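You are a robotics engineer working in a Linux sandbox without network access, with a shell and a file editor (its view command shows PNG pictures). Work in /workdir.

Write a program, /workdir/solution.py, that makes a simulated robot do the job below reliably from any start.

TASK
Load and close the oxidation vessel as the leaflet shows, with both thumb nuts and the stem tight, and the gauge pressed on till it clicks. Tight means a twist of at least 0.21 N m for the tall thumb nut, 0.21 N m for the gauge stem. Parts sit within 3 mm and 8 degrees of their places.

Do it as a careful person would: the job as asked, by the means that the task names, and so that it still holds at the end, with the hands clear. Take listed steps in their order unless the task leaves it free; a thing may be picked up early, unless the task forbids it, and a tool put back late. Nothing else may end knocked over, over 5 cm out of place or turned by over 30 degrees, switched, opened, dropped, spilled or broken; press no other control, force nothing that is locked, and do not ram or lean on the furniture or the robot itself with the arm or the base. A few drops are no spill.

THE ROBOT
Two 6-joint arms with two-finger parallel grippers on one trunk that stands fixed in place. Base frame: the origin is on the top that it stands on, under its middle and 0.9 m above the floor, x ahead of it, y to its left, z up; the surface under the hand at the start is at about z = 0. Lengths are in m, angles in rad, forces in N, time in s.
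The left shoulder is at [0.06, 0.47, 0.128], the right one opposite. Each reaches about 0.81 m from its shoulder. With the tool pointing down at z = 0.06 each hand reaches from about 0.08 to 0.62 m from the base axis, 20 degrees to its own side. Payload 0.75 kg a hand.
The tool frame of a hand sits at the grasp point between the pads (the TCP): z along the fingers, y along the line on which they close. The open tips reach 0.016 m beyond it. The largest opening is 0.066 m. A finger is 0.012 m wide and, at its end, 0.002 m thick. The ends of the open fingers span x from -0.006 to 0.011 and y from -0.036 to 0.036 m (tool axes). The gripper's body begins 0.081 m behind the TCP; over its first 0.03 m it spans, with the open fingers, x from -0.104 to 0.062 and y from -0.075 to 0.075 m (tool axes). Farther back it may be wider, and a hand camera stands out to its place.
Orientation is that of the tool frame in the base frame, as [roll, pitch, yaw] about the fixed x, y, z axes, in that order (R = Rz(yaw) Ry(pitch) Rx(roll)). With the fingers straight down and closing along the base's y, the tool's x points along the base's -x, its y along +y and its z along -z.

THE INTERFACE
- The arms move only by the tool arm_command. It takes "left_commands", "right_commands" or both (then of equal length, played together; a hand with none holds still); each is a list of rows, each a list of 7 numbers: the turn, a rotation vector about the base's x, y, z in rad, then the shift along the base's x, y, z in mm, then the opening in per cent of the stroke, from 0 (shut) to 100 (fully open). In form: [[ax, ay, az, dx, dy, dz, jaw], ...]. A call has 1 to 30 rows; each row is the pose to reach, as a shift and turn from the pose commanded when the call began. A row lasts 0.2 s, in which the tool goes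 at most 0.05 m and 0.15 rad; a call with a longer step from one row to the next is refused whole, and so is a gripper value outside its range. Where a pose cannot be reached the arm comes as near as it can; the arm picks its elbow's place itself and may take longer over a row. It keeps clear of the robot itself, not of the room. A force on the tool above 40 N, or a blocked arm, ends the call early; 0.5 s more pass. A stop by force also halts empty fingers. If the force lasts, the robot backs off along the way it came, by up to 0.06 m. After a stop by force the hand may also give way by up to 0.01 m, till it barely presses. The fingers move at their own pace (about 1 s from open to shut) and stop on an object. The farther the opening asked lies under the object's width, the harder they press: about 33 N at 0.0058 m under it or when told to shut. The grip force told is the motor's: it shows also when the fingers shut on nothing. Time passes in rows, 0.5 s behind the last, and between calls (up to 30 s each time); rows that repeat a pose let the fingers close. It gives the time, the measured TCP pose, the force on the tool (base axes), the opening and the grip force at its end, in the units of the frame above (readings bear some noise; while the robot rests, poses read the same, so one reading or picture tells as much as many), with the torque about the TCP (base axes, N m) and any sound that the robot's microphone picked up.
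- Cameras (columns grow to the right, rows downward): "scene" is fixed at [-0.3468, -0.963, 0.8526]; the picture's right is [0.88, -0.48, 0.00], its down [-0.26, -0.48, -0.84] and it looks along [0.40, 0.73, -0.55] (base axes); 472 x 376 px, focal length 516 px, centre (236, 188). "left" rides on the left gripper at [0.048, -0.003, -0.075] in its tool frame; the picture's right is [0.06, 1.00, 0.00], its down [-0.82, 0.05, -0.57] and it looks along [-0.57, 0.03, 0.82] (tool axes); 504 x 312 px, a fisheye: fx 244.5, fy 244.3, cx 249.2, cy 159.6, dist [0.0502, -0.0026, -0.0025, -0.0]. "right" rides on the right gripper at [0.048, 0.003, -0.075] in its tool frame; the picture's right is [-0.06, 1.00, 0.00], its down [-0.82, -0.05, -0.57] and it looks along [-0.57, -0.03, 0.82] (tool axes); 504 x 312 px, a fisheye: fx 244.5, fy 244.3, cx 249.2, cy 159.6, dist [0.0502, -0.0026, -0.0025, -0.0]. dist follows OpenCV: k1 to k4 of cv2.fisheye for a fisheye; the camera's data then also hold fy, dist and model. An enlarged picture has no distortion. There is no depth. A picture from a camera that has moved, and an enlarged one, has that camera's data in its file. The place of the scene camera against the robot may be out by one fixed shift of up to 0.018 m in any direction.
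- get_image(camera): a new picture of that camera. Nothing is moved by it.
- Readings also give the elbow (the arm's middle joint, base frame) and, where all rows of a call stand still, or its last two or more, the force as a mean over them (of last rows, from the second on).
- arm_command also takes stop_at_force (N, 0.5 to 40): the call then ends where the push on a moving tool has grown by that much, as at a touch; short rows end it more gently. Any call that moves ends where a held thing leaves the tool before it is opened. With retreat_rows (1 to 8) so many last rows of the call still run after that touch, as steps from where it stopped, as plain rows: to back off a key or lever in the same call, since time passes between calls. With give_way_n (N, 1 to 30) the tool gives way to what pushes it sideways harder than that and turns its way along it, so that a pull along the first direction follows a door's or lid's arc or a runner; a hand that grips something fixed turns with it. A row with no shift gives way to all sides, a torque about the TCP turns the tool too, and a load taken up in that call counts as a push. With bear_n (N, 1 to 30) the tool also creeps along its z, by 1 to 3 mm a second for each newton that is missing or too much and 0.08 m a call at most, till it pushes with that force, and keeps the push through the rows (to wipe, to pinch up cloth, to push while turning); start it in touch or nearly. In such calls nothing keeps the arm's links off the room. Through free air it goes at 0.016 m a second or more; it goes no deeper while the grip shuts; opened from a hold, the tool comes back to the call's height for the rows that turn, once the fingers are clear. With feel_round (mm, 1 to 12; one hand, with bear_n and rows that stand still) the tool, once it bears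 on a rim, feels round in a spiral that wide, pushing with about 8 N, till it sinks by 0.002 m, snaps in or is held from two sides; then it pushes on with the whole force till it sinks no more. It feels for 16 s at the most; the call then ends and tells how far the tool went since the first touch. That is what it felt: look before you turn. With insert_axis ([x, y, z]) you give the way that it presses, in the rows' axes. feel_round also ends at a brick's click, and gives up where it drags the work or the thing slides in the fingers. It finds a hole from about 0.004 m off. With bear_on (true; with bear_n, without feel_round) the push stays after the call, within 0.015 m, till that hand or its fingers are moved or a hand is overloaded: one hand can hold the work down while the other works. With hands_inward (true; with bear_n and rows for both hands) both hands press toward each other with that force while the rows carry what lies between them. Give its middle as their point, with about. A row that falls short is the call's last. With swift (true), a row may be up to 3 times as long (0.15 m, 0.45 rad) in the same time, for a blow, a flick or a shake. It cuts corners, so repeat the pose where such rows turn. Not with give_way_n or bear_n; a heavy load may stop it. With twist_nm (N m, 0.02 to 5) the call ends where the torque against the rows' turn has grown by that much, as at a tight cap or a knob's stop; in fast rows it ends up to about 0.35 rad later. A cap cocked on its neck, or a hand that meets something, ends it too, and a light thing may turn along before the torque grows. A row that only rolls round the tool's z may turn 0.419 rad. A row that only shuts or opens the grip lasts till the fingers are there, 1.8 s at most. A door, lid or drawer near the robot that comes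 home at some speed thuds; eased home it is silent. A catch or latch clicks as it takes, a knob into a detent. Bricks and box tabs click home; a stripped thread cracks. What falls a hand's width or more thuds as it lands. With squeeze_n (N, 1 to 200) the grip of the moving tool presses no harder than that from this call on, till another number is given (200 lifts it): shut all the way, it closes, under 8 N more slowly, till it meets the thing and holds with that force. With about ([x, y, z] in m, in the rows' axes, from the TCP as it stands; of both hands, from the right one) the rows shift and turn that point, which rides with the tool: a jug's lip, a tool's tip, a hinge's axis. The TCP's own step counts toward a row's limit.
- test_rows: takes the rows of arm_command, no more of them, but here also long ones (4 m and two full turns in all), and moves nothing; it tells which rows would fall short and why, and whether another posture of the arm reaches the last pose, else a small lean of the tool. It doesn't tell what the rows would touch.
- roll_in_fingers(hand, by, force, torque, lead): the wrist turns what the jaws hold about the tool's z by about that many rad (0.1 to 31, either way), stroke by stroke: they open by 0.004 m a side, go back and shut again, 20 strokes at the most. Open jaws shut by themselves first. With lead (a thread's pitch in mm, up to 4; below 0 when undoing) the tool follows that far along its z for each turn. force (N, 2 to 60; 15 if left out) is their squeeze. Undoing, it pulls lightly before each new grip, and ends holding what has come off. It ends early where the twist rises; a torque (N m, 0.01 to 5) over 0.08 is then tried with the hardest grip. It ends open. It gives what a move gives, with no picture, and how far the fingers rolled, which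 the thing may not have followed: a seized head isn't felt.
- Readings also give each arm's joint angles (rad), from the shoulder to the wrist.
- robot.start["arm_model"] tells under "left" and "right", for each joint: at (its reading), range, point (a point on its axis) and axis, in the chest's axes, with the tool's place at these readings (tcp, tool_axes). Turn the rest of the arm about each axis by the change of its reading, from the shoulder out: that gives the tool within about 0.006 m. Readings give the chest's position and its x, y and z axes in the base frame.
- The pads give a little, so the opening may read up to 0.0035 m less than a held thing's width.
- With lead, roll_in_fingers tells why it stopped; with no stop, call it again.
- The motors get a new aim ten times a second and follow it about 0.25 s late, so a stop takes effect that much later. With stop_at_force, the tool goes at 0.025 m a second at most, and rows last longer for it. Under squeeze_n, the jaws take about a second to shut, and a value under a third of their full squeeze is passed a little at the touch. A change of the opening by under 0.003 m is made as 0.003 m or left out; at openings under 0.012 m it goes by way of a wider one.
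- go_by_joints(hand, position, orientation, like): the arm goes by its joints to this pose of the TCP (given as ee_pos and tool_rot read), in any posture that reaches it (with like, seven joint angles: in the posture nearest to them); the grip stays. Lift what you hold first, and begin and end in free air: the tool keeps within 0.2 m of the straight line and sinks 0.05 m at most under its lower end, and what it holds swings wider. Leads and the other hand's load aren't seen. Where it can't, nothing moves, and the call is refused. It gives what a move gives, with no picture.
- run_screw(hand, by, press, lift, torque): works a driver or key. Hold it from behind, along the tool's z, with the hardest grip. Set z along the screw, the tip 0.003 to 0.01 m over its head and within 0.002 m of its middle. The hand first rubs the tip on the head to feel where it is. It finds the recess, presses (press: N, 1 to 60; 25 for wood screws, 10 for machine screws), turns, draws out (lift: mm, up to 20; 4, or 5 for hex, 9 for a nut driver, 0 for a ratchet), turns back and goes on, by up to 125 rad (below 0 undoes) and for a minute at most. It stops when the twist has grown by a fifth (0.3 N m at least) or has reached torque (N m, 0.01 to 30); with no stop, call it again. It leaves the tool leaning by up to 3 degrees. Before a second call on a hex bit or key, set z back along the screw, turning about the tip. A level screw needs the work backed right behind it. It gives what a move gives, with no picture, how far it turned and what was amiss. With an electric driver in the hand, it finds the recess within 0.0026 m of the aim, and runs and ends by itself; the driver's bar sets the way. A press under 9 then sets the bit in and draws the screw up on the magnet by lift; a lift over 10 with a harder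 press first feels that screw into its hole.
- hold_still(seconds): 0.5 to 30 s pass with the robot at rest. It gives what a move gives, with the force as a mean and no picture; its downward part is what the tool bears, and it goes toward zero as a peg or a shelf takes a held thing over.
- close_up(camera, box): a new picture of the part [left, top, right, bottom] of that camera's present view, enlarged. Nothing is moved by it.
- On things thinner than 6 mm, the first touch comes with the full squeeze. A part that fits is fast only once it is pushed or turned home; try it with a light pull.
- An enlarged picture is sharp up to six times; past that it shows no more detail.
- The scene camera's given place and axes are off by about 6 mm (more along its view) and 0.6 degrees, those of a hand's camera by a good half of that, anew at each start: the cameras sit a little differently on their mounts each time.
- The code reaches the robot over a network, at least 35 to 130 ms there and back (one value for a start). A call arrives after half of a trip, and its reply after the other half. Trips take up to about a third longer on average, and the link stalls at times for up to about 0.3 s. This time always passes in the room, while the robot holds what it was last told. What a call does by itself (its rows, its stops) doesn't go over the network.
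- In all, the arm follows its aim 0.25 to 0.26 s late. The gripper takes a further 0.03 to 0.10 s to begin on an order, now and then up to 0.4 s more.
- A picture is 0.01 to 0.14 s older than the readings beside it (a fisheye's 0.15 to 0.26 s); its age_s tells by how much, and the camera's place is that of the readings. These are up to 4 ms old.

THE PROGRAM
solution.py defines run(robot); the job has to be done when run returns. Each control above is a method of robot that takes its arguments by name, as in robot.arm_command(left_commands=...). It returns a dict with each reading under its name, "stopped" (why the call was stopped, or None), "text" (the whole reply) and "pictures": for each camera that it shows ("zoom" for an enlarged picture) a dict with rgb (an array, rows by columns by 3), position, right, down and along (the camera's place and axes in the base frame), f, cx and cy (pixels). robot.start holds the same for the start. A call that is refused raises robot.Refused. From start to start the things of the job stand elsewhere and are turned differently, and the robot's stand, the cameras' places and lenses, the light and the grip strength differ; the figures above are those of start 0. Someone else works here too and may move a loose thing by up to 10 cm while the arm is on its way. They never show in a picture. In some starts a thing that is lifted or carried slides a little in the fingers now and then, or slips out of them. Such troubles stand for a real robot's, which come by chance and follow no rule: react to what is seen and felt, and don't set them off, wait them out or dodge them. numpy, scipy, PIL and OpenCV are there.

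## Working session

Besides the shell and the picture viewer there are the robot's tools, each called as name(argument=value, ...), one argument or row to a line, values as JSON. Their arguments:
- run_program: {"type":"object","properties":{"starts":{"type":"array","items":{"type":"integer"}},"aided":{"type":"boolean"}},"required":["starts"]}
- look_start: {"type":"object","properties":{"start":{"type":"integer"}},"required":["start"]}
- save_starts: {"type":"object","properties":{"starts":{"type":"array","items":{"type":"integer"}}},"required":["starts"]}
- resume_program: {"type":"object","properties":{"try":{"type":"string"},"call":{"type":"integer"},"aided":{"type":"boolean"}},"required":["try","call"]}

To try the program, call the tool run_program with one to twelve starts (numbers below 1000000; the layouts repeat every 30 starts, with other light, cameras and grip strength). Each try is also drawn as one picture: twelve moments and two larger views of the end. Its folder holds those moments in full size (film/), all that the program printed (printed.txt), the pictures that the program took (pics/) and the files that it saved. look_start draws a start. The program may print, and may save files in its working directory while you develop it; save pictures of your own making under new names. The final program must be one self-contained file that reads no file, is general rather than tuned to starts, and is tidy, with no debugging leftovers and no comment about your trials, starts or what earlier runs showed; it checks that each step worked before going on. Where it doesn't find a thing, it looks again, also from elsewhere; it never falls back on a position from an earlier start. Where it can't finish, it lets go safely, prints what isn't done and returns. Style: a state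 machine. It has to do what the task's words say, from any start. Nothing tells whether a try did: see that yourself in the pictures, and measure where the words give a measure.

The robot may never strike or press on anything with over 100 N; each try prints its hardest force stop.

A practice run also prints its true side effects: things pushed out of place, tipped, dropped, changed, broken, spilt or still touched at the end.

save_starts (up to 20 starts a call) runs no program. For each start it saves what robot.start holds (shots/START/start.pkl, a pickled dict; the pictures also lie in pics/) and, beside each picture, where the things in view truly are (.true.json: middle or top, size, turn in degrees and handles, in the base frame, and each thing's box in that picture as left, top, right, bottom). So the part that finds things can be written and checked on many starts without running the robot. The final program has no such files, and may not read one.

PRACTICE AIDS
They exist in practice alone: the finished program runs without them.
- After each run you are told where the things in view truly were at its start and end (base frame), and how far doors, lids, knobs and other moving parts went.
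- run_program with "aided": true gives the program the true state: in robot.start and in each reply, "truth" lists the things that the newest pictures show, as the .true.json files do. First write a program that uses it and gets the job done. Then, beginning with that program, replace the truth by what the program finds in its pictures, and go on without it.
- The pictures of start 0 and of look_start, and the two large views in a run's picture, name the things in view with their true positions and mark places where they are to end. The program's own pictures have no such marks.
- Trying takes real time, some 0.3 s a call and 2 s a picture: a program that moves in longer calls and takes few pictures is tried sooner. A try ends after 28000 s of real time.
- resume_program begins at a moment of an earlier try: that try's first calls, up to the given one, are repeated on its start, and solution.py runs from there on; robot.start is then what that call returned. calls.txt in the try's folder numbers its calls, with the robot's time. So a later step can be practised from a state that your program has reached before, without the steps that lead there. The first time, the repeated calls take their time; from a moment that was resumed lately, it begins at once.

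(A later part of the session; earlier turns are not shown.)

```bash
cd /workdir && ls && wc -l src/*
```

```text
cal
dev
exp
notes
pics
runs
shots
solution.py
src
start0
view
   99 src/00_head.py
  129 src/10_shape.py
  225 src/20_vision.py
  270 src/30_arm.py
  127 src/40_room.py
   82 src/45_parts.py
   23 src/50_survey.py
  103 src/55_find.py
  164 src/60_scene.py
  160 src/70_plan.py
  394 src/80_job.py
 1776 total
```

```bash
cd /workdir && cat src/00_head.py src/10_shape.py src/45_parts.py
```

```text
"""Loads and closes the oxidation vessel.

The hand cameras find every part by fitting its known shape to the edges in a
picture. The arms are calibrated against the finger tips and the bolted-down
vessel. A state machine then takes the parts one by one, in the leaflet's
order, through find, grasp, place and check.

Lengths are in metres, except in the shape tables, which are in millimetres.
"""
import collections
import functools
import itertools

import cv2
import numpy as np
from scipy.optimize import least_squares
from scipy.spatial.transform import Rotation

MM = 0.001
UP = np.array([0.0, 0.0, 1.0])


# ---------------------------------------------------------------- geometry

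def turn(vector):
    """Rotation matrix of a rotation vector."""
    return cv2.Rodrigues(np.asarray(vector, float))[0]


def turn_vector(matrix):
    return Rotation.from_matrix(matrix).as_rotvec()


def unit(v):
    return v / (np.linalg.norm(v, axis=-1, keepdims=True) + 1e-12)


def wrap(angle, period=2 * np.pi):
    return (angle + period / 2) % period - period / 2


def swing(a, b):
    """Shortest rotation that takes direction a to direction b."""
    axis = np.cross(a, b)
    return turn(unit(axis) * np.arctan2(np.linalg.norm(axis), a @ b))


class Pose:
    """A place p and an orientation R."""

    def __init__(self, p=(0, 0, 0), R=None):
        self.p = np.array(p, float)
        self.R = np.eye(3) if R is None else np.array(R, float)

    def __matmul__(self, other):
        return Pose(self.at(other.p), self.R @ other.R)

    def at(self, points):
        """Points of this frame, in the outer frame."""
        return np.asarray(points) @ self.R.T + self.p

    def local(self, points):
        """Points of the outer frame, in this frame."""
        return (np.asarray(points) - self.p) @ self.R

    def inverse(self):
        return Pose(-self.p @ self.R, self.R.T)

    def moved(self, shift, spin=(0, 0, 0), about=None):
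        """This pose turned about a point (its own by default), then shifted."""
        about = self.p if about is None else about
        S = turn(spin)
        return Pose(about + S @ (self.p - about) + shift, S @ self.R)

    def up(self, height):
        return Pose(self.p + height * UP, self.R)

    @property
    def axis(self):
        return self.R[:, 2]

    @property
    def yaw(self):
        return np.arctan2(self.R[1, 0] - self.R[0, 1], self.R[0, 0] + self.R[1, 1])

    @property
    def lean(self):
        return np.arccos(np.clip(self.R[2, 2], -1, 1))


def upright(p, yaw=0.0):
    return Pose(p, turn(yaw * UP))


def hand_turn(yaw, tilt=0.0, roll=0.0):
    """Fingers down, camera facing the heading yaw; a positive tilt raises the camera."""
    return turn(yaw * UP) @ np.diag([-1.0, 1.0, -1.0]) @ turn([0, tilt, 0]) @ turn([roll, 0, 0])


# ------------------------------------------------------------------ shapes

PLAIN, WARM, BLUE, BLACK, WHITE, DULL, SHINY, CLEAR = range(8)
WARMTH = np.array([0, 1, -1, 0, 0, 0, 0])
DARKNESS = np.array([0, 0, 0, 1, 0, 0, 0])
# For each colour, against the table's: the least brightness and warmth, and the most.
LOOKS = np.array([[[0.45, -0.07], [3, 0.07]], [[0, 0.15], [3, 1]], [[0.2, -1], [0.88, -0.02]],
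                  [[0, -0.07], [0.38, 0.07]], [[0.9, -0.02], [3, 0.05]], [[0.42, -0.04], [0.74, 0.04]],
                  [[0.72, -0.07], [3, 0.05]]])


def body(colour, *profile, at=(0, 0), edges=True):
    """A solid of revolution: its outline as radius, height, radius, height, ..."""
    return colour, np.reshape(profile, (-1, 2)) * MM, np.array(at) * MM, edges


class Shape:
    """A part made of solids of revolution whose axes run along its z."""

    def __init__(self, *bodies):
        self.bodies = bodies
        faces, rims, sides, drums = [], [], [], []
        for colour, outline, (x, y), edges in bodies:
            for (r0, z0), (r1, z1) in zip(outline, outline[1:]):
                faces.append((x, y, r0, z0, r1, z1 + 1e-6 * (z0 == z1), colour))
                if r0 == r1 and z1 > z0:
                    drums.append((x, y, r0, z0, z1 + 1.5 * MM * (z1 - z0 > 4 * MM)))
                    if edges and z1 - z0 > 3 * MM:
                        sides.append((x, y, r0, z0, z1))
            rims += [(x, y, r, z) for r, z in outline if edges and r > 0]
        self.faces = np.array([face for face in faces if face[-1] != CLEAR])
        self.drums = np.array(drums)
        self.rims = np.array(sorted(set(rims))).reshape(-1, 4)
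        self.sides = np.array(sides).reshape(-1, 5)
        x, y, r0, z0, r1, z1, _ = np.array(faces).T
        self.height = max(z0.max(), z1.max())
        self.radius = (np.hypot(x, y) + np.maximum(r0, r1)).max()
        self.middle = np.array([0, 0, self.height / 2])
        self.size = np.hypot(self.radius, self.height / 2)

    def plus(self, other, pose):
        """This part with another one fixed to it, upright at the given pose."""
        return Shape(*self.bodies, *[(colour, outline + [0, pose.p[2]], pose.at([*at, 0])[:2], edges)
                                     for colour, outline, at, edges in other.bodies])

    def distance(self, points):
        """How far each point lies outside the part."""
        x, y, r, z0, z1 = self.drums.T
        px, py, pz = points.T[:, :, None]
        out, over = np.hypot(px - x, py - y) - r, np.maximum(z0 - pz, pz - z1)
        return (np.hypot(np.maximum(out, 0), np.maximum(over, 0)) + np.minimum(np.maximum(out, over), 0)).min(1)

    def skin(self):
        """A few points all over the part."""
        a = np.linspace(0, 2 * np.pi, 10, endpoint=False)
        return np.vstack([np.c_[x + r * np.cos(a), y + r * np.sin(a), np.full(10, z)]
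                          for x, y, r, z0, z1 in self.drums for z in (z0, z1)])

    def edges(self, eye, step):
        """Points on the rims and outlines as seen from eye, and their directions."""
        points, along = [], []
        for x, y, r, z in self.rims:
            count = max(10, int(2 * np.pi * r / step))
            a = 2 * np.pi * (np.arange(count) + 0.5) / count
            points.append(np.c_[x + r * np.cos(a), y + r * np.sin(a), np.full(count, z)])
            along.append(np.c_[-np.sin(a), np.cos(a), np.zeros(count)])
        for x, y, r, z0, z1 in self.sides:
            away = np.hypot(eye[0] - x, eye[1] - y)
            if away > 1.05 * r:
                count = max(3, int((z1 - z0) / step))
                z = z0 + (z1 - z0) * (np.arange(count) + 0.5) / count
                for side in (1, -1):
                    a = np.arctan2(eye[1] - y, eye[0] - x) + side * np.arccos(r / away)
                    points.append(np.c_[np.full(count, x + r * np.cos(a)),
                                        np.full(count, y + r * np.sin(a)), z])
                    along.append(np.tile(UP, (count, 1)))
        return np.vstack(points), np.vstack(along)

    def cast(self, eye, rays):
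        """How far each ray from eye runs till it meets the part, and the colour there."""
        x, y, r0, z0, r1, z1, colour = self.faces.T
        slope = (r1 - r0) / (z1 - z0)
        dx, dy, dz = rays.T[:, :, None]
        ex, ey, er, dr = eye[0] - x, eye[1] - y, r0 + slope * (eye[2] - z0), slope * dz
        a = dx * dx + dy * dy - dr * dr
        b = ex * dx + ey * dy - er * dr
        square = (er * dx - ex * dr) ** 2 + (er * dy - ey * dr) ** 2 - (ex * dy - ey * dx) ** 2
        root = np.sqrt(np.maximum(square, 0))
        depth = np.full(a.shape, np.inf)
        for t in ((-b - root) / a, (-b + root) / a):
            share = (eye[2] + t * dz - z0) / (z1 - z0)
            depth = np.where((square > 0) & (t > 0) & (share >= 0) & (share <= 1) & (t < depth), t, depth)
        nearest = depth.min(1)
        return nearest, np.where(np.isfinite(nearest), colour[depth.argmin(1)], PLAIN).astype(int)


def washer(colour, inner, outer, thick, at=(0, 0)):
    return body(colour, inner, 0, outer, 0, outer, thick, inner, thick, inner, 0, at=at)


def ears(bottom, top):
    """The tapered arms from the middle out to the studs; they only hide what is behind them."""
    return [body(PLAIN, 0, bottom, r, bottom, r, top, 0, top, at=(side * x, 0), edges=False)
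            for side in (1, -1) for x, r in ((38, 13), (50, 10.5))]


STUD = 62
VESSEL = Shape(
    body(PLAIN, 51.8, 0, 51.8, 7.2, 30, 7.2, 30, 80),
    body(PLAIN, 30, 80, 30.9, 80, 30.9, 87.9, 24.9, 87.9, 23.7, 86.7, 23.7, 20, 0, 20),
    *[body(PLAIN, 0, 78, 11.8, 78, 11.8, 87.9, 3.8, 87.9, 3.8, 110, 0, 110, at=(x, 0)) for x in (STUD, -STUD)],
    *[body(PLAIN, 4.1, 7.2, 4.1, 9.4, 0, 9.4, at=at) for at in itertools.product((30.5, -30.5), repeat=2)],
    *ears(81, 87))
LINER = Shape(body(BLUE, 23.1, 71.7, 23.1, 77.4), body(CLEAR, 23, 0, 23, 84, 20.5, 84))
COIL = Shape(body(WARM, 16.3, 1, 18.8, 1, 18.8, 73, 16.3, 73, 16.3, 1))
COVER = Shape(body(WHITE, 0, 0, 20, 0, 20, 3.2, edges=False),
              body(WHITE, 0, 3.2, 23, 3.2, 23, 8, 22, 9, 7.5, 9, 7.5, 15.5, 6, 17, 0, 17))
SPRING = Shape(body(DULL, 8.9, 1.5, 10.6, 1.5, 10.6, 14.5, 8.9, 14.5, 8.9, 1.5))
RING = Shape(washer(BLACK, 23.8, 29.5, 3))
HEAD = Shape(body(PLAIN, 0, 0, 31, 0, 31, 8, 28, 8, 28, 38, 26, 40, 4.7, 40, 4.7, 49.3, 4, 50, 0, 50),
             *[washer(PLAIN, 4.72, 12, 8, at=(x, 0)) for x in (STUD, -STUD)], *ears(0, 7.5))
WASHER = Shape(washer(SHINY, 4.8, 10, 2))
NUT = Shape(body(WARM, 4.2, 20, 4.2, 1, 5.4, 0, 7.8, 0, 7.8, 26.2),
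            body(BLACK, 7.8, 26.2, 13.9, 26.2, 13.9, 38.6, 12.5, 40, 0, 40))
GASKET = Shape(washer(WARM, 5.4, 12, 2))
STEM = Shape(body(DULL, 0, 0, 13.8, 0, 13.8, 16, 6, 16, 6, 44),
             body(WARM, 6, 44, 9.25, 44, 9.25, 61, 5.5, 61, 4.1, 59.5, 4.1, 49))
GAUGE = Shape(body(WARM, 0, 0, 3.6, 0, 3.6, 19.5), body(PLAIN, 0, 19.5, 26, 19.5, 26, 36.8, 23.8, 38.5),
              body(WHITE, 23.8, 38.5, 0, 38.5), body(BLACK, 1.85, 38.5, 1.85, 39, 0, 39))
# ------------------------------------------------------------------- parts

def resting(shape, lean, level, headings, span=2 * np.pi):
    """Poses of a shape that leans so far, with its middle so many millimetres over the origin."""
    return [Pose(level * MM * UP - R @ shape.middle, R)
            for R in (turn(span * k / headings * UP) @ turn([0, lean, 0]) for k in range(headings))]


class Kind:
    """A kind of part, and how it is found, held and seated. Lengths are given in millimetres.

    sure: the least score at which a search counts it as found.
    grips: a width to span, its height on the part, and how far behind the finger tips it is held.
    The first grip is the one to seat it with. ends: a grip along its axis, for when it lies in a tight place.
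    squeeze: in newtons. room: how much wider the fingers open.
    wall: a ring is held by its wall, so far from its middle.
    seat: the height of its bottom on its base. entry: the height at which it first meets it.
    drop: it is let go so far above its seat. thread: it is screwed down by so much, in so many turns.
    ribs: the places along its board where it may lie.
    lying: its lean and the height of its middle when it lies on its side.
    """

    def __init__(self, shape, sure, grips, squeeze, seat, entry,
                 ends=(), room=16, wall=0, drop=0, thread=0, turns=0, ribs=(), lying=None):
        self.shape, self.sure, self.grips, self.ends, self.squeeze = shape, sure, grips, ends, squeeze
        self.ribs, self.turns = np.array(ribs) * MM, turns
        self.seat, self.entry, self.room, self.wall, self.drop, self.thread = (
            np.array([seat, entry, room, wall, drop, thread]) * MM)
        self.standing = resting(shape, 0, shape.middle[2] / MM + 16 * bool(ribs), 8 if shape is HEAD else 1, np.pi)
        self.lying = resting(shape, *lying, 14) if lying else []


# The most distinct come first: what has been found is left out of the search for the rest.
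KINDS = {
    "coil": Kind(COIL, 0.42, [(37.6, 71, 4)], 6, seat=3, entry=84, drop=15, lying=(np.pi / 2, 19)),
    "ring": Kind(RING, 0.42, [(5.7, 2, 1.5)], 12, seat=-13, entry=9, room=12, wall=26.6, drop=22, ribs=[-60]),
    "cover": Kind(COVER, 0.42, [(15, 14, 3)], 12, seat=80.8, entry=84),
    "gauge": Kind(GAUGE, 0.38, [(52, 29, 6)], 200, seat=50, entry=61, lying=(0.72, 15)),
    "head": Kind(HEAD, 0.3, [(56, 26, 10)], 200, seat=92, entry=110),
    "nut": Kind(NUT, 0.3, [(27.8, 34, 4)], 200, seat=102, entry=110, thread=7.3, turns=5.85,
                ends=[(40, 20, 3)], lying=(1.47, 14)),
    "stem": Kind(STEM, 0.3, [(27.6, 10, 4), (18.5, 54, 4)], 200, seat=42, entry=50, thread=6, turns=4,
                 ends=[(16, 8, -7)], lying=(1.66, 12)),
    "washer": Kind(WASHER, 0.45, [(20, 1, 3.5), (20, 1, 2.3)], 20, seat=100, entry=110, drop=3.5, ribs=[10, 60]),
    "gasket": Kind(GASKET, 0.27, [(24, 1, 3.5), (24, 1, 2.3)], 20, seat=40, entry=50, drop=3.5, ribs=[12]),
    "spring": Kind(SPRING, 0.3, [(22.4, 9, 4)], 6, seat=9, entry=17, lying=(np.pi / 2, 11)),
    "liner": Kind(LINER, 0.22, [(46, 78, 6)], 12, seat=20, entry=88, lying=(np.pi / 2, 23)),
}


class Hold(Pose):
    """The tool's pose in a part's frame. What is to be spun is held on the wrist's axis, all else mid-pad."""

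    def __init__(self, kind, grip, yaw, tilt, firm=False):
        self.grip, self.tilt = grip, tilt
        self.width, level, deep = np.array(grip) * MM
        self.centre, self.opening = level * UP, min(self.width + kind.room, 0.066)
        R = hand_turn(yaw, 0, tilt) if grip in kind.ends else hand_turn(yaw, tilt)
        pad = 1 * MM if kind.thread and not tilt and not firm else 3.5 * MM
        super().__init__(self.centre - R @ [pad, kind.wall, 15.5 * MM - deep], R)


class Part(Thing):
    """A loose part. It goes on its base, so many millimetres along the line of the studs."""

    def __init__(self, name, base, aside=0):
        super().__init__(name, KINDS[name].shape)
        self.kind, self.base, self.aside = KINDS[name], base, aside * MM
        self.last_seen = None
        self.rib_heading = None
        self.in_hand = None
        self.turns_left = 0.0
        self.twists_left = 2 if self.kind.thread else 0
        self.failures = self.rests = 0

    def on_rib(self, pose):
        return self.rib_heading is not None and 0.012 < pose.p[2] < 0.024

    def seat(self, base=None, height=0.0):
        """Its place on its base, which may be given another pose than the believed one."""
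        base = base or (self.base.pose if self.base.seated else self.base.seat())
        return base @ Pose([self.aside, 0, self.kind.seat + height])
```

```bash
cd /workdir && cat src/20_vision.py src/30_arm.py
```

```text
# ------------------------------------------------------------------ vision

BORDER = 56


class View:
    """An undistorted picture, the camera's pose, and where the fingers hide it."""

    def __init__(self, picture, camera, fingers=()):
        self.rgb, self.camera, self.f = picture["rgb"], camera, picture["f"]
        self.centre = np.array([picture["cx"], picture["cy"]]) - 0.5
        rgb = cv2.GaussianBlur(self.rgb.astype(np.float32), (0, 0), 0.8)
        tone = np.sqrt(rgb * 255 + 400)
        warmth = 200 * (rgb[..., 0] - rgb[..., 2]) / (rgb[..., 0] + rgb[..., 2] + 40)
        self.layers = np.dstack([tone, warmth])
        self.free = np.zeros(rgb.shape[:2], np.uint8)
        self.free[7:-7, 7:-7] = 1
        self.slopes = {}
        for corners in fingers:
            self.hide(corners)

    def hide(self, corners):
        """Leaves out of account what the solid with these corners covers."""
        hull = cv2.convexHull(np.round(self.pixel(corners)).astype(np.int32))
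        cv2.fillConvexPoly(self.free, hull, 0)
        cv2.polylines(self.free, [hull], True, 0, 7)
        self.slopes = {}

    def paint(self):
        """Brightness and warmth of each pixel, against the table's."""
        some = self.rgb[self.free > 0][::20].astype(np.float32)
        ranked = some[np.argsort(some.sum(1))]
        rgb = self.rgb / (np.median(ranked[int(0.45 * len(some)):int(0.85 * len(some))], 0) + 1)
        return np.dstack([rgb.mean(2), (rgb[..., 0] - rgb[..., 2]) / (rgb[..., 0] + rgb[..., 2] + 0.2)])

    def pixel(self, points):
        v = self.camera.local(points)
        return self.centre + self.f * v[..., :2] / np.maximum(v[..., 2:], 0.005)

    def ray(self, pixels):
        a = (np.asarray(pixels, float) - self.centre) / self.f
        return unit(np.concatenate([a, np.ones(a.shape[:-1] + (1,))], -1) @ self.camera.R.T)

    def on_level(self, pixels, height):
        ray = self.ray(pixels)
        return self.camera.p + ray * (height - self.camera.p[2]) / ray[..., 2:]

    def sees(self, pixels):
        i = np.clip(np.round(pixels), 0, np.array(self.free.shape[::-1]) - 1).astype(int)
        return self.free[i[..., 1], i[..., 0]] > 0

    def sample(self, pixels):
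        grid = np.asarray(pixels, np.float32)
        return cv2.remap(self.layers, grid[..., 0], grid[..., 1], cv2.INTER_LINEAR,
                         borderMode=cv2.BORDER_REPLICATE)

    def edge_maps(self, shrink):
        if shrink not in self.slopes:
            small = cv2.resize(self.layers, None, fx=1 / shrink, fy=1 / shrink, interpolation=cv2.INTER_AREA)
            free = cv2.resize(self.free, small.shape[1::-1], interpolation=cv2.INTER_NEAREST)
            maps = cv2.GaussianBlur(edge_maps(small) * free[..., None], (0, 0), 1.0)
            self.slopes[shrink] = cv2.copyMakeBorder(maps, *[BORDER] * 4, cv2.BORDER_CONSTANT)
        return self.slopes[shrink]


def edge_maps(layers):
    """Six maps: edge direction (as a double angle), rise of warmth, rise of brightness."""
    gx, gy = (cv2.Sobel(layers, cv2.CV_32F, *order) / 8 for order in ((1, 0), (0, 1)))
    xx, xy, yy = ((a[..., :3] * b[..., :3]).mean(2) for a, b in ((gx, gx), (gx, gy), (gy, gy)))
    plain = 1 / (xx + yy + 3.0 ** 2)
    warm = 1 / np.sqrt(gx[..., 3] ** 2 + gy[..., 3] ** 2 + 8.0 ** 2)
    lx, ly = gx[..., :3].mean(2), gy[..., :3].mean(2)
    light = 1 / np.sqrt(lx ** 2 + ly ** 2 + 10.0 ** 2)
    return np.dstack([(xx - yy) * plain, 2 * xy * plain, gx[..., 3] * warm, gy[..., 3] * warm,
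                      lx * light, ly * light])


class Outline:
    """The edges that a shape should show in a view, with the colour step across each."""

    def __init__(self, view, shape, pose, others=(), spacing=4.0, margin=0):
        eye = view.camera.p
        grain = np.linalg.norm(pose.at(shape.middle) - eye) / view.f
        local, along = shape.edges(pose.local(eye), spacing * grain)
        points = pose.at(local)
        pixels = view.pixel(points)
        along = unit(view.pixel(pose.at(local + 1e-4 * along)) - pixels)
        normal = np.c_[along[:, 1], -along[:, 0]]
        keep = (abs(pixels - 252) < 252 + margin).all(1) if margin else view.sees(pixels)
        local, points, pixels, normal = local[keep], points[keep], pixels[keep], normal[keep]
        rays = view.ray(np.vstack([pixels + 0.8 * normal, pixels - 0.8 * normal]))
        depth, colour = shape.cast(pose.local(eye), rays @ pose.R)
        for other, place in others:
            nearer, its = other.cast(place.local(eye), rays @ place.R)
            depth, colour = np.minimum(depth, nearer), np.where(nearer < depth, its, colour)
        depth, colour = depth.reshape(2, -1), colour.reshape(2, -1)
        keep = depth.max(0) > np.linalg.norm(points - eye, axis=1) - 0.4 * MM - 1.5 * grain
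        self.local, self.pixels, self.normal = local[keep], pixels[keep], normal[keep]
        self.warm = np.sign(WARMTH[colour[0]] - WARMTH[colour[1]])[keep]
        self.light = (DARKNESS[colour[1]] - DARKNESS[colour[0]])[keep] * (self.warm == 0)
        self.weight = np.where((self.warm != 0) | (self.light != 0), 2.0, 1.0)

    def weights(self):
        """What each point wants to see in the six edge maps."""
        nx, ny = self.normal.T
        return np.c_[nx * nx - ny * ny, 2 * nx * ny, 2 * self.warm[:, None] * self.normal,
                     1.5 * self.light[:, None] * self.normal].astype(np.float32)

    def best_shift(self, view, reach):
        """The shift in the picture, of up to reach pixels, that lays most points on edges."""
        shrink = 2 if reach < 70 else 3
        w = int(reach / shrink) + 1
        maps = view.edge_maps(shrink)
        skip = 1 + len(self.pixels) // 160
        total = np.zeros((2 * w + 1, 2 * w + 1), np.float32)
        corners = np.floor((self.pixels[::skip] + 0.5) / shrink).astype(int) + BORDER - w
        for (x, y), wants in zip(corners, self.weights()[::skip]):
            total += maps[y:y + 2 * w + 1, x:x + 2 * w + 1] @ wants
        y, x = np.unravel_index(total.argmax(), total.shape)
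        return (np.array([x, y]) - w) * shrink, total.max() / self.weight[::skip].sum()


def nearest_edges(view, pixels, normal, warm, light, reach):
    """For each point, how far along its normal the likeliest edge lies, and how clear it is."""
    steps = np.arange(-reach - 1, reach + 1.01, 0.5)
    line = pixels[:, None] + normal[:, None] * steps[:, None]
    aside = 1.3 * np.c_[-normal[:, 1], normal[:, 0]][:, None]
    values = sum(view.sample(line + k * aside) for k in (-1, 0, 1)) / 3
    rise, steps = values[:, 2:] - values[:, :-2], steps[1:-1]
    plain = np.linalg.norm(rise[..., :3], axis=2) / np.sqrt(3)
    signed = np.maximum(0.7 * warm[:, None] * rise[..., 3] + 0.6 * light[:, None] * rise[..., :3].mean(2), 0)
    strength = np.where(((warm != 0) | (light != 0))[:, None], signed + 0.1 * plain, plain)
    peak = np.zeros_like(strength)
    inner = strength[:, 1:-1]
    peak[:, 1:-1] = inner * ((inner >= strength[:, :-2]) & (inner > strength[:, 2:]))
    best = (peak / (peak + 8) * np.exp(-0.5 * (steps / (0.6 * reach)) ** 2)).argmax(1).clip(1, len(steps) - 2)
    rows = np.arange(len(pixels))
    a, b, c = (strength[rows, best + k] for k in (-1, 0, 1))
    offset = steps[best] + 0.5 * np.clip(0.5 * (a - c) / (a - 2 * b + c - 1e-9), -1, 1)
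    return offset, np.clip((peak[rows, best] - 1.2) / 4, 0, 1)


class Fit:
    """A shape's pose in a view. quality is the share of its edges that were found."""

    def __init__(self, pose, quality=0.0, count=0, cost=0.0):
        self.pose, self.quality, self.count, self.cost = pose, quality, count, cost


def refine(view, shape, pose, guess, stiffness, others, reaches):
    """Moves a pose onto the nearest edges; stiffness ties it to the guess."""
    pivot = guess.at(shape.middle)
    for reach in reaches:
        seen = Outline(view, shape, pose, others)
        if len(seen.pixels) < 12:
            return Fit(guess)
        offset, clear = nearest_edges(view, seen.pixels, seen.normal, seen.warm, seen.light, reach)
        target = seen.pixels + seen.normal * offset[:, None]
        for _ in range(3):
            points, middle = pose.at(seen.local), pose.at(shape.middle)
            v = view.camera.local(points)
            miss = ((view.pixel(points) - target) * seen.normal).sum(1)
            pull = np.c_[seen.normal, -(seen.normal * v[:, :2]).sum(1) / v[:, 2]] * (view.f / v[:, 2:])
            pull = pull @ view.camera.R.T
            J = np.c_[pull, np.cross(points - middle, pull)]
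            w = 0.15 * clear * seen.weight / (1 + (miss / max(0.5, reach / 4)) ** 2)
            off = np.r_[middle - pivot, turn_vector(pose.R @ guess.R.T)]
            step = -np.linalg.solve(J.T @ (J * w[:, None]) + stiffness, J.T @ (w * miss) + stiffness @ off)
            pose = pose.moved(step[:3], step[3:], middle)
    found = clear * np.exp(-0.5 * (miss / (0.6 + view.f / 3000)) ** 2)
    return Fit(pose, found @ seen.weight / seen.weight.sum(), len(found), off @ stiffness @ off)


def spread(shift, spin, axes=np.eye(3)):
    """Stiffness of a guess that is good to so many metres and radians along the given axes."""
    out = np.zeros((6, 6))
    out[:3, :3] = axes @ np.diag(np.broadcast_to(shift, 3) ** -2.0) @ axes.T
    out[3:, 3:] = axes @ np.diag(np.broadcast_to(spin, 3) ** -2.0) @ axes.T
    return out


def fit(view, shape, guesses, stiffness, others=(), tries=4):
    """The pose near one of the guesses at which the shape best matches the view."""
    starts = []
    loose = np.linalg.inv(stiffness)[:3, :3]
    for guess in guesses:
        sight = guess.at(shape.middle) - view.camera.p
        distance, way = np.linalg.norm(sight), unit(sight)
        across = np.eye(3) - np.outer(way, way)
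        reach = 2.5 * np.sqrt(np.linalg.eigvalsh(across @ loose @ across)[-1]) * view.f / distance
        deep = 1 / np.sqrt(way @ stiffness[:3, :3] @ way)
        notch = 2.5 * distance ** 2 / (view.f * shape.size)
        notches = min(4, int(2.2 * deep / notch))
        for k in range(-notches, notches + 1):
            pose = guess.moved(way * k * max(notch, 0.5 * deep))
            seen = Outline(view, shape, pose, others, 6.0)
            if len(seen.pixels) >= 10:
                shift, score = seen.best_shift(view, np.clip(reach, 4, 150))
                middle = pose.at(shape.middle)
                ray = view.ray(view.pixel(middle) + shift)
                length = (ray @ stiffness[:3, :3] @ (middle - view.camera.p)) / (ray @ stiffness[:3, :3] @ ray)
                starts.append((score, pose.moved(view.camera.p + ray * length - middle), guess))
    starts.sort(key=lambda s: -s[0])
    fits = [refine(view, shape, pose, guess, stiffness, others, (6, 4, 3, 2, 2))
            for _, pose, guess in starts[:tries]]
    return max(fits, key=lambda f: f.quality - 0.002 * f.cost, default=Fit(guesses[0]))


def likeness(view, shape, pose, others=()):
    """How well the picture's colours suit the shape's, from 0 to 1."""
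    outline = view.pixel(pose.at(shape.skin()))
    pixels = np.stack(np.meshgrid(*np.linspace(outline.min(0), outline.max(0), 36).T), -1).reshape(-1, 2)
    pixels = pixels[view.sees(pixels)]
    rays, eye = view.ray(pixels), view.camera.p
    depth, colour = shape.cast(pose.local(eye), rays @ pose.R)
    for other, place in others:
        depth[other.cast(place.local(eye), rays @ place.R)[0] < depth] = np.inf
    seen, colour = view.paint[tuple(pixels[depth < np.inf].round().astype(int).T[::-1])], colour[depth < np.inf]
    suits = 1.0
    for one in np.flatnonzero(np.bincount(colour) > max(6, 0.06 * len(colour))):
        middle = np.median(seen[colour == one], 0)
        off = (middle - np.clip(middle, *LOOKS[one])) / [0.1, 0.04]
        suits /= 1 + off @ off
    return suits
# --------------------------------------------------------------------- arm

TOOL = np.array([[0.0, 0, 1], [0, 1, 0], [-1, 0, 0]])
LOWEST = np.array([-2.9, 0.22, 0.38, -1.9, 0.3, -2.88])
HIGHEST = np.array([2.9, 2.6, 2.75, 1.9, 2.13, 2.88])
PLAY = np.array([6, 11, 6, 3.5, 3.5, 8]) * 0.001
TIP = np.array([0, 0, 15.5]) * MM


class Linkage:
    """Kinematics: heading, shoulder, elbow, forearm roll, wrist pitch, wrist roll."""

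    def __init__(self, model, chest):
        points = np.array(model["point"])
        self.shoulder = points[1] + chest
        self.upper = np.linalg.norm(points[3] - points[1])
        self.fore = np.linalg.norm(points[5] - points[3])
        self.hand = np.linalg.norm(model["tcp"] - points[5])

    def elbow(self, q):
        return self.shoulder + self.upper * turn(q[0] * UP) @ [np.cos(q[1]), 0, np.sin(q[1])]

    def pose(self, q):
        R = turn(q[0] * UP) @ turn([0, q[2] - q[1], 0])
        wrist = self.elbow(q) + self.fore * R[:, 0]
        R = R @ turn([q[3], 0, 0]) @ turn([0, q[4], 0]) @ turn([q[5], 0, 0]) @ TOOL
        return Pose(wrist + self.hand * R[:, 2], R)

    def joints(self, pose):
        w = pose.p - self.hand * pose.axis - self.shoulder
        a, b = self.upper, self.fore
        bend = np.arccos(np.clip((w @ w - a * a - b * b) / (2 * a * b), -1, 1))
        heading = np.arctan2(w[1], w[0])
        lift = np.arctan2(w[2], np.hypot(w[0], w[1])) + np.arctan2(b * np.sin(bend), a + b * np.cos(bend))
        M = (turn(heading * UP) @ turn([0, bend - lift, 0])).T @ pose.R @ TOOL.T
        return np.array([heading, lift, bend, np.arctan2(M[1, 0], -M[2, 0]),
                         np.arccos(np.clip(M[0, 0], -1, 1)), np.arctan2(M[0, 1], M[0, 2])])


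def finger_points(opening, levels):
    """Corners of both fingers' cross-sections at the given z of the tool frame."""
    back = (15.5 * MM - np.array(levels) * MM)[:, None]
    section = np.array([[8.6, 0], [3.8, 0], [-1.1, 0], [-1.1, 2.1], [3.8, 2.1], [8.6, 2.1]]) * MM
    growth = np.array([[0.2, 0.1], [0, 0.1], [-0.36, 0.1], [-0.3, 0.42], [0, 0.42], [0.2, 0.42]])
    x, y = (section + back[..., None] * growth).reshape(-1, 2).T
    z = np.repeat(np.array(levels) * MM, len(section))
    return [np.c_[x, side * (y + opening / 2), z] for side in (1, -1)]


def box_points(xs, ys, zs):
    sides = [np.linspace(a, b, 2 + int((b - a) / 22)) * MM for a, b in (xs, ys, zs)]
    return np.array(list(itertools.product(*sides)))


HAND_BODY = np.vstack([box_points((-21, 21), (-75, 75), (-100, -80)), box_points((-30, 28), (-75, 75), (-112, -106)),
                       box_points((40, 64), (-14, 14), (-95, -68)), box_points((-104, -40), (-26, 26), (-150, -98)),
                       box_points((-35, 35), (-35, 35), (-230, -120))])


def told_camera(picture):
    axes = np.array([picture["right"], picture["down"], picture["along"]]).T
    return Pose(picture["position"], Rotation.from_matrix(axes).as_matrix())


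class Trouble(Exception):
    """A step cannot go on as planned."""


class Arm:
    """One arm with its gripper and camera. All poses are true ones, as far as calibrated."""

    def __init__(self, robot, side):
        self.robot, self.side, self.sign = robot, side, 1 if side == "left" else -1
        self.links = Linkage(robot.start["arm_model"][side], robot.start["chest position"])
        self.read(robot.start)
        self.lens = {key: robot.start["pictures"][side][key] for key in ("f", "cx", "cy", "dist")}
        self.mount = self.told_mount = Pose(np.array([47.9, -2.85 * self.sign, -74.3]) * MM, Rotation.from_euler(
            "xyz", [-0.6125, 0.0007, np.pi / 2 - 0.06 * self.sign]).as_matrix())
        self.errors = np.zeros(9)
        self.aim, self.slack = self.q, np.zeros(6)
        self.jaw = 100.0

    def read(self, reply):
        self.reply = reply
        turned = Rotation.from_euler("xyz", reply[self.side + "_tool_rot"]).as_matrix()
        self.q = self.links.joints(Pose(reply[self.side + "_ee_pos"], turned))
        self.opening = reply[self.side + "_grip_width"]
        return reply

    @property
    def pose(self):
        return self.links.pose(self.q + self.errors[:6])

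    @property
    def aimed(self):
        """Where the tool would be if nothing held it back."""
        return self.links.pose(self.aim + self.errors[:6])

    def camera(self, q, errors):
        """The camera's pose, given the errors of the joint readings and of its mount's angles."""
        return self.links.pose(q + errors[:6]) @ self.mount.moved(0, errors[6:])

    def joints(self, pose):
        return self.links.joints(pose) - self.errors[:6]

    def reaches(self, pose, spare=0.0):
        q = self.joints(pose)
        return bool(np.all((q > LOWEST + spare) & (q < HIGHEST - spare)))

    def nearest(self, pose):
        """The pose itself, or one next to it that the joints allow. Where it is too far, the hand leans."""
        hinge = unit(np.cross(pose.p - self.links.shoulder, UP))
        for lean in np.arange(0, 0.9, 0.03):
            q = self.joints(pose.moved(0, lean * hinge))
            if q[2] > LOWEST[2] and q[4] < HIGHEST[4]:
                break
        return self.links.pose(np.clip(q, LOWEST - 0.04, HIGHEST + 0.04) + self.errors[:6])

    def path(self, start, goal, step, spin, straight=True):
        """Poses from start to goal, along a straight line or as if the joints moved evenly."""
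        a, b = self.links.joints(start), self.links.joints(goal)
        marks = [self.links.pose(q) for q in np.linspace(a, b, 5)]
        count = 1 + int(4 * max(max(np.linalg.norm(y.p - x.p) / step, np.linalg.norm(turn_vector(y.R @ x.R.T)) / spin)
                                for x, y in zip(marks, marks[1:])))
        shares = np.arange(1, count + 1) / count
        poses = [self.links.pose(a + (b - a) * t) for t in shares]
        if not straight:
            return poses
        spun = turn_vector(goal.R @ start.R.T)
        steady = np.linalg.norm(spun) < 0.2 and abs(b[5] - a[5]) < 3
        return [Pose(start.p + (goal.p - start.p) * t, turn(spun * t) @ start.R if steady else pose.R)
                for t, pose in zip(shares, poses)]

    def order(self, q):
        """What the motors must be told for the joints to rest at q, against weight and friction."""
        forearm = np.cos(q[2] - q[1])
        return q + PLAY * self.slack + [0, 0.024 * np.cos(q[1]) + 0.006 * forearm, -0.01 * forearm, 0, 0, 0]

    def send(self, orders, **options):
        """Sends joint orders as rows, the first being the one in force; False if the robot stopped early."""
        here, *poses = map(self.links.pose, orders)
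        rows = [[*turn_vector(pose.R @ here.R.T).tolist(), *((pose.p - here.p) / MM).tolist(), self.jaw]
                for pose in poses]
        self.read(self.robot.arm_command(**{self.side + "_commands": rows}, **options))
        if self.reply["stopped"]:
            self.aim = self.q
        return not self.reply["stopped"]

    def follow(self, poses, trust=1.0, rest=0, **options):
        """Runs through the poses; False if the robot stopped early.

        trust is the share of the final miss that later moves make up for: none where the tool may touch.
        """
        orders = [self.order(self.aim)]
        for q in map(self.joints, poses):
            self.slack, self.aim = np.clip(self.slack + (q - self.aim) / 0.003, -1, 1), q
            a, b = self.links.pose(orders[-1]), self.links.pose(self.order(q))
            parts = 1 + int(max(np.linalg.norm(b.p - a.p) / 0.047, np.linalg.norm(turn_vector(b.R @ a.R.T)) / 0.138))
            orders += list(np.linspace(orders[-1], self.order(q), parts + 1)[1:])
        orders += orders[-1:] * rest
        if not all(self.send(orders[first:first + 31], **options) for first in range(0, len(orders) - 1, 30)):
            return False
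        self.aim = self.aim + trust * (self.q - self.aim)
        return True

    def move(self, goal, speed=0.15, **options):
        return self.follow(self.path(self.aimed, goal, 0.2 * speed, 0.125), **options)

    def lead_in(self, goal):
        """The last poses before a goal. Coming the same way each time, the joints stick the same way."""
        back = 0.012 * UP + 0.007 * unit(np.cross(UP, goal.p - self.links.shoulder))
        return [goal.moved(back * share) for share in (1, 1, 0.93, 0.8, 0.62, 0.42, 0.23, 0.08, 0)]

    def approach(self, goal, within, tries=4, point=(0, 0, 0)):
        """Backs off a little and comes down on the goal, till a point of the tool is right over its place."""
        poses = self.lead_in(goal)
        for k in range(tries):
            self.follow(self.path(self.aimed, poses[0], 0.01, 0.1)[:-1] + poses, 1 / (1 + k), rest=1)
            miss = goal.at(point) - self.pose.at(point)
            log("   approach", miss * 1000)
            if np.linalg.norm(miss * [1, 1, 0.12]) < within * (1 + 0.15 * k):
                break

    def push(self, shift, speed=0.04, rest=1, **options):
        """Moves on from where the tool aims, expecting a touch."""
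        return self.move(self.aimed.moved(shift), speed, trust=0, rest=rest, **options)

    def back_off(self, distance, way=None):
        """Draws the hand back along its fingers, or along the given way."""
        tool = self.pose
        self.aim = self.q
        self.move(self.nearest(tool.moved(distance * (-tool.axis if way is None else way))), 0.08, rest=1)

    def spin(self, angle, step=0.4, **options):
        """Rolls the wrist; gives how far it has turned."""
        start, axis = self.q[5], self.links.pose(self.order(self.aim)).axis
        rows = [[*(axis * part).tolist(), 0, 0, 0, self.jaw] for part in np.linspace(0, angle, 2 + int(abs(angle) / step))]
        self.read(self.robot.arm_command(**{self.side + "_commands": rows[1:]}, **options))
        self.aim, self.slack[5] = np.r_[self.aim[:5], self.q[5]], np.sign(angle)
        return self.q[5] - start

    @property
    def twist(self):
        """The torque with which the fingers turn a thing, the wrist's own friction included."""
        return -self.pose.axis @ self.reply[self.side + "_moment"]

    def bear(self, force, rows):
        """Presses straight down with a force; gives the sounds that were heard."""
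        self.send([self.aim] * (1 + rows), bear_n=force, insert_axis=[0, 0, -1])
        self.aim = self.q
        return self.reply.get("heard") or ""

    def open_to(self, width, **options):
        self.jaw = float(np.clip((width + 0.7 * MM) / (0.68 * MM), 0, 100)) if width > 0 else 0.0
        self.send([self.aim] * 2, **options)

    def snap(self, box):
        """An enlarged picture, with the joint readings and the opening that go with it."""
        picture = self.robot.close_up(camera=self.side, box=[int(edge) for edge in box])["pictures"]["zoom"]
        self.q = self.links.joints(told_camera(picture) @ self.told_mount.inverse())
        return picture, self.q, self.opening

    def view(self, shot):
        picture, q, opening = shot
        tool = self.links.pose(q + self.errors[:6])
        fingers = [tool.at(points) for points in finger_points(opening - 1 * MM, (16, -45))]
        return View(picture, self.camera(q, self.errors), fingers)

    def box_round(self, points, margin):
        """The square of the camera's picture that holds the points."""
        v = self.camera(self.q, self.errors).local(points)
        aside = np.hypot(v[:, 0], v[:, 1]) + 1e-9
        angle = np.arctan2(aside, v[:, 2])
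        bent = self.lens["f"] * angle * (1 + self.lens["dist"][0] * angle ** 2)
        pixels = np.clip([self.lens["cx"], self.lens["cy"]] + v[:, :2] * (bent / aside)[:, None], 0, [504, 312])
        half = np.clip(np.ptp(pixels, axis=0).max() / 2 + self.lens["f"] * margin / np.linalg.norm(v, axis=1).min(),
                       42, 130)
        x, y = np.clip((pixels.min(0) + pixels.max(0)) / 2, half, np.array([504, 312]) - half)
        return x - half, y - half, x + half, y + half

    def look(self, points, margin=0.008):
        return self.view(self.snap(self.box_round(points, margin)))

    def find_camera(self, shots):
        """Sets the camera's place on the hand by the outline of the finger tips, which all shots share."""
        picture, _, opening = shots[0]
        picture = dict(picture, rgb=np.percentile([shot[0]["rgb"] for shot in shots], 75, axis=0))
        corners = np.array([[8.6, 0, 15.5], [-1.1, 0, 15.5], [-12.4, 3.05, -15.8], [8.6, 2.06, 15.5], [15, 15.3, -15.8]])
        corners = corners * MM + [0, opening / 2, 0]
        points, along = [], []
        for side in ([1, 1, 1], [1, -1, 1]):
            for a, b, count, first, last in ((0, 1, 8, 0.15, 0.85), (1, 2, 14, 0.06, 0.7), (3, 4, 14, 0.06, 0.45)):
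                way = corners[b] - corners[a]
                points += [(corners[a] + way * t) * side for t in np.linspace(first, last, count)]
                along += [way * side] * count
        points, along, view, shift = np.array(points), np.array(along), View(picture, self.mount), np.zeros(3)
        for reach in (40, 25, 12, 6, 3, 3):
            pixels = view.pixel(points - shift)
            way = unit(view.pixel(points - shift + 0.01 * along) - pixels)
            normal = np.c_[way[:, 1], -way[:, 0]]
            inside = np.repeat(pixels.reshape(2, -1, 2).mean(1), len(pixels) // 2, 0)
            normal *= np.sign(((pixels - inside) * normal).sum(1))[:, None]
            offset, clear = nearest_edges(view, pixels, normal, np.zeros(len(pixels)), np.ones(len(pixels)), reach)
            found = pixels + normal * offset[:, None]
            best = least_squares(lambda s: ((view.pixel(points - s * MM) - found) * normal).sum(1) * clear,
                                 shift / MM, loss="cauchy", f_scale=reach / 4)
            shift = best.x * MM
        if np.mean((abs(best.fun) < 1.5) & (clear > 0.5)) < 0.6:
            raise Trouble("the %s camera does not show the finger tips" % self.side)
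        self.mount = self.mount.moved(shift)
```

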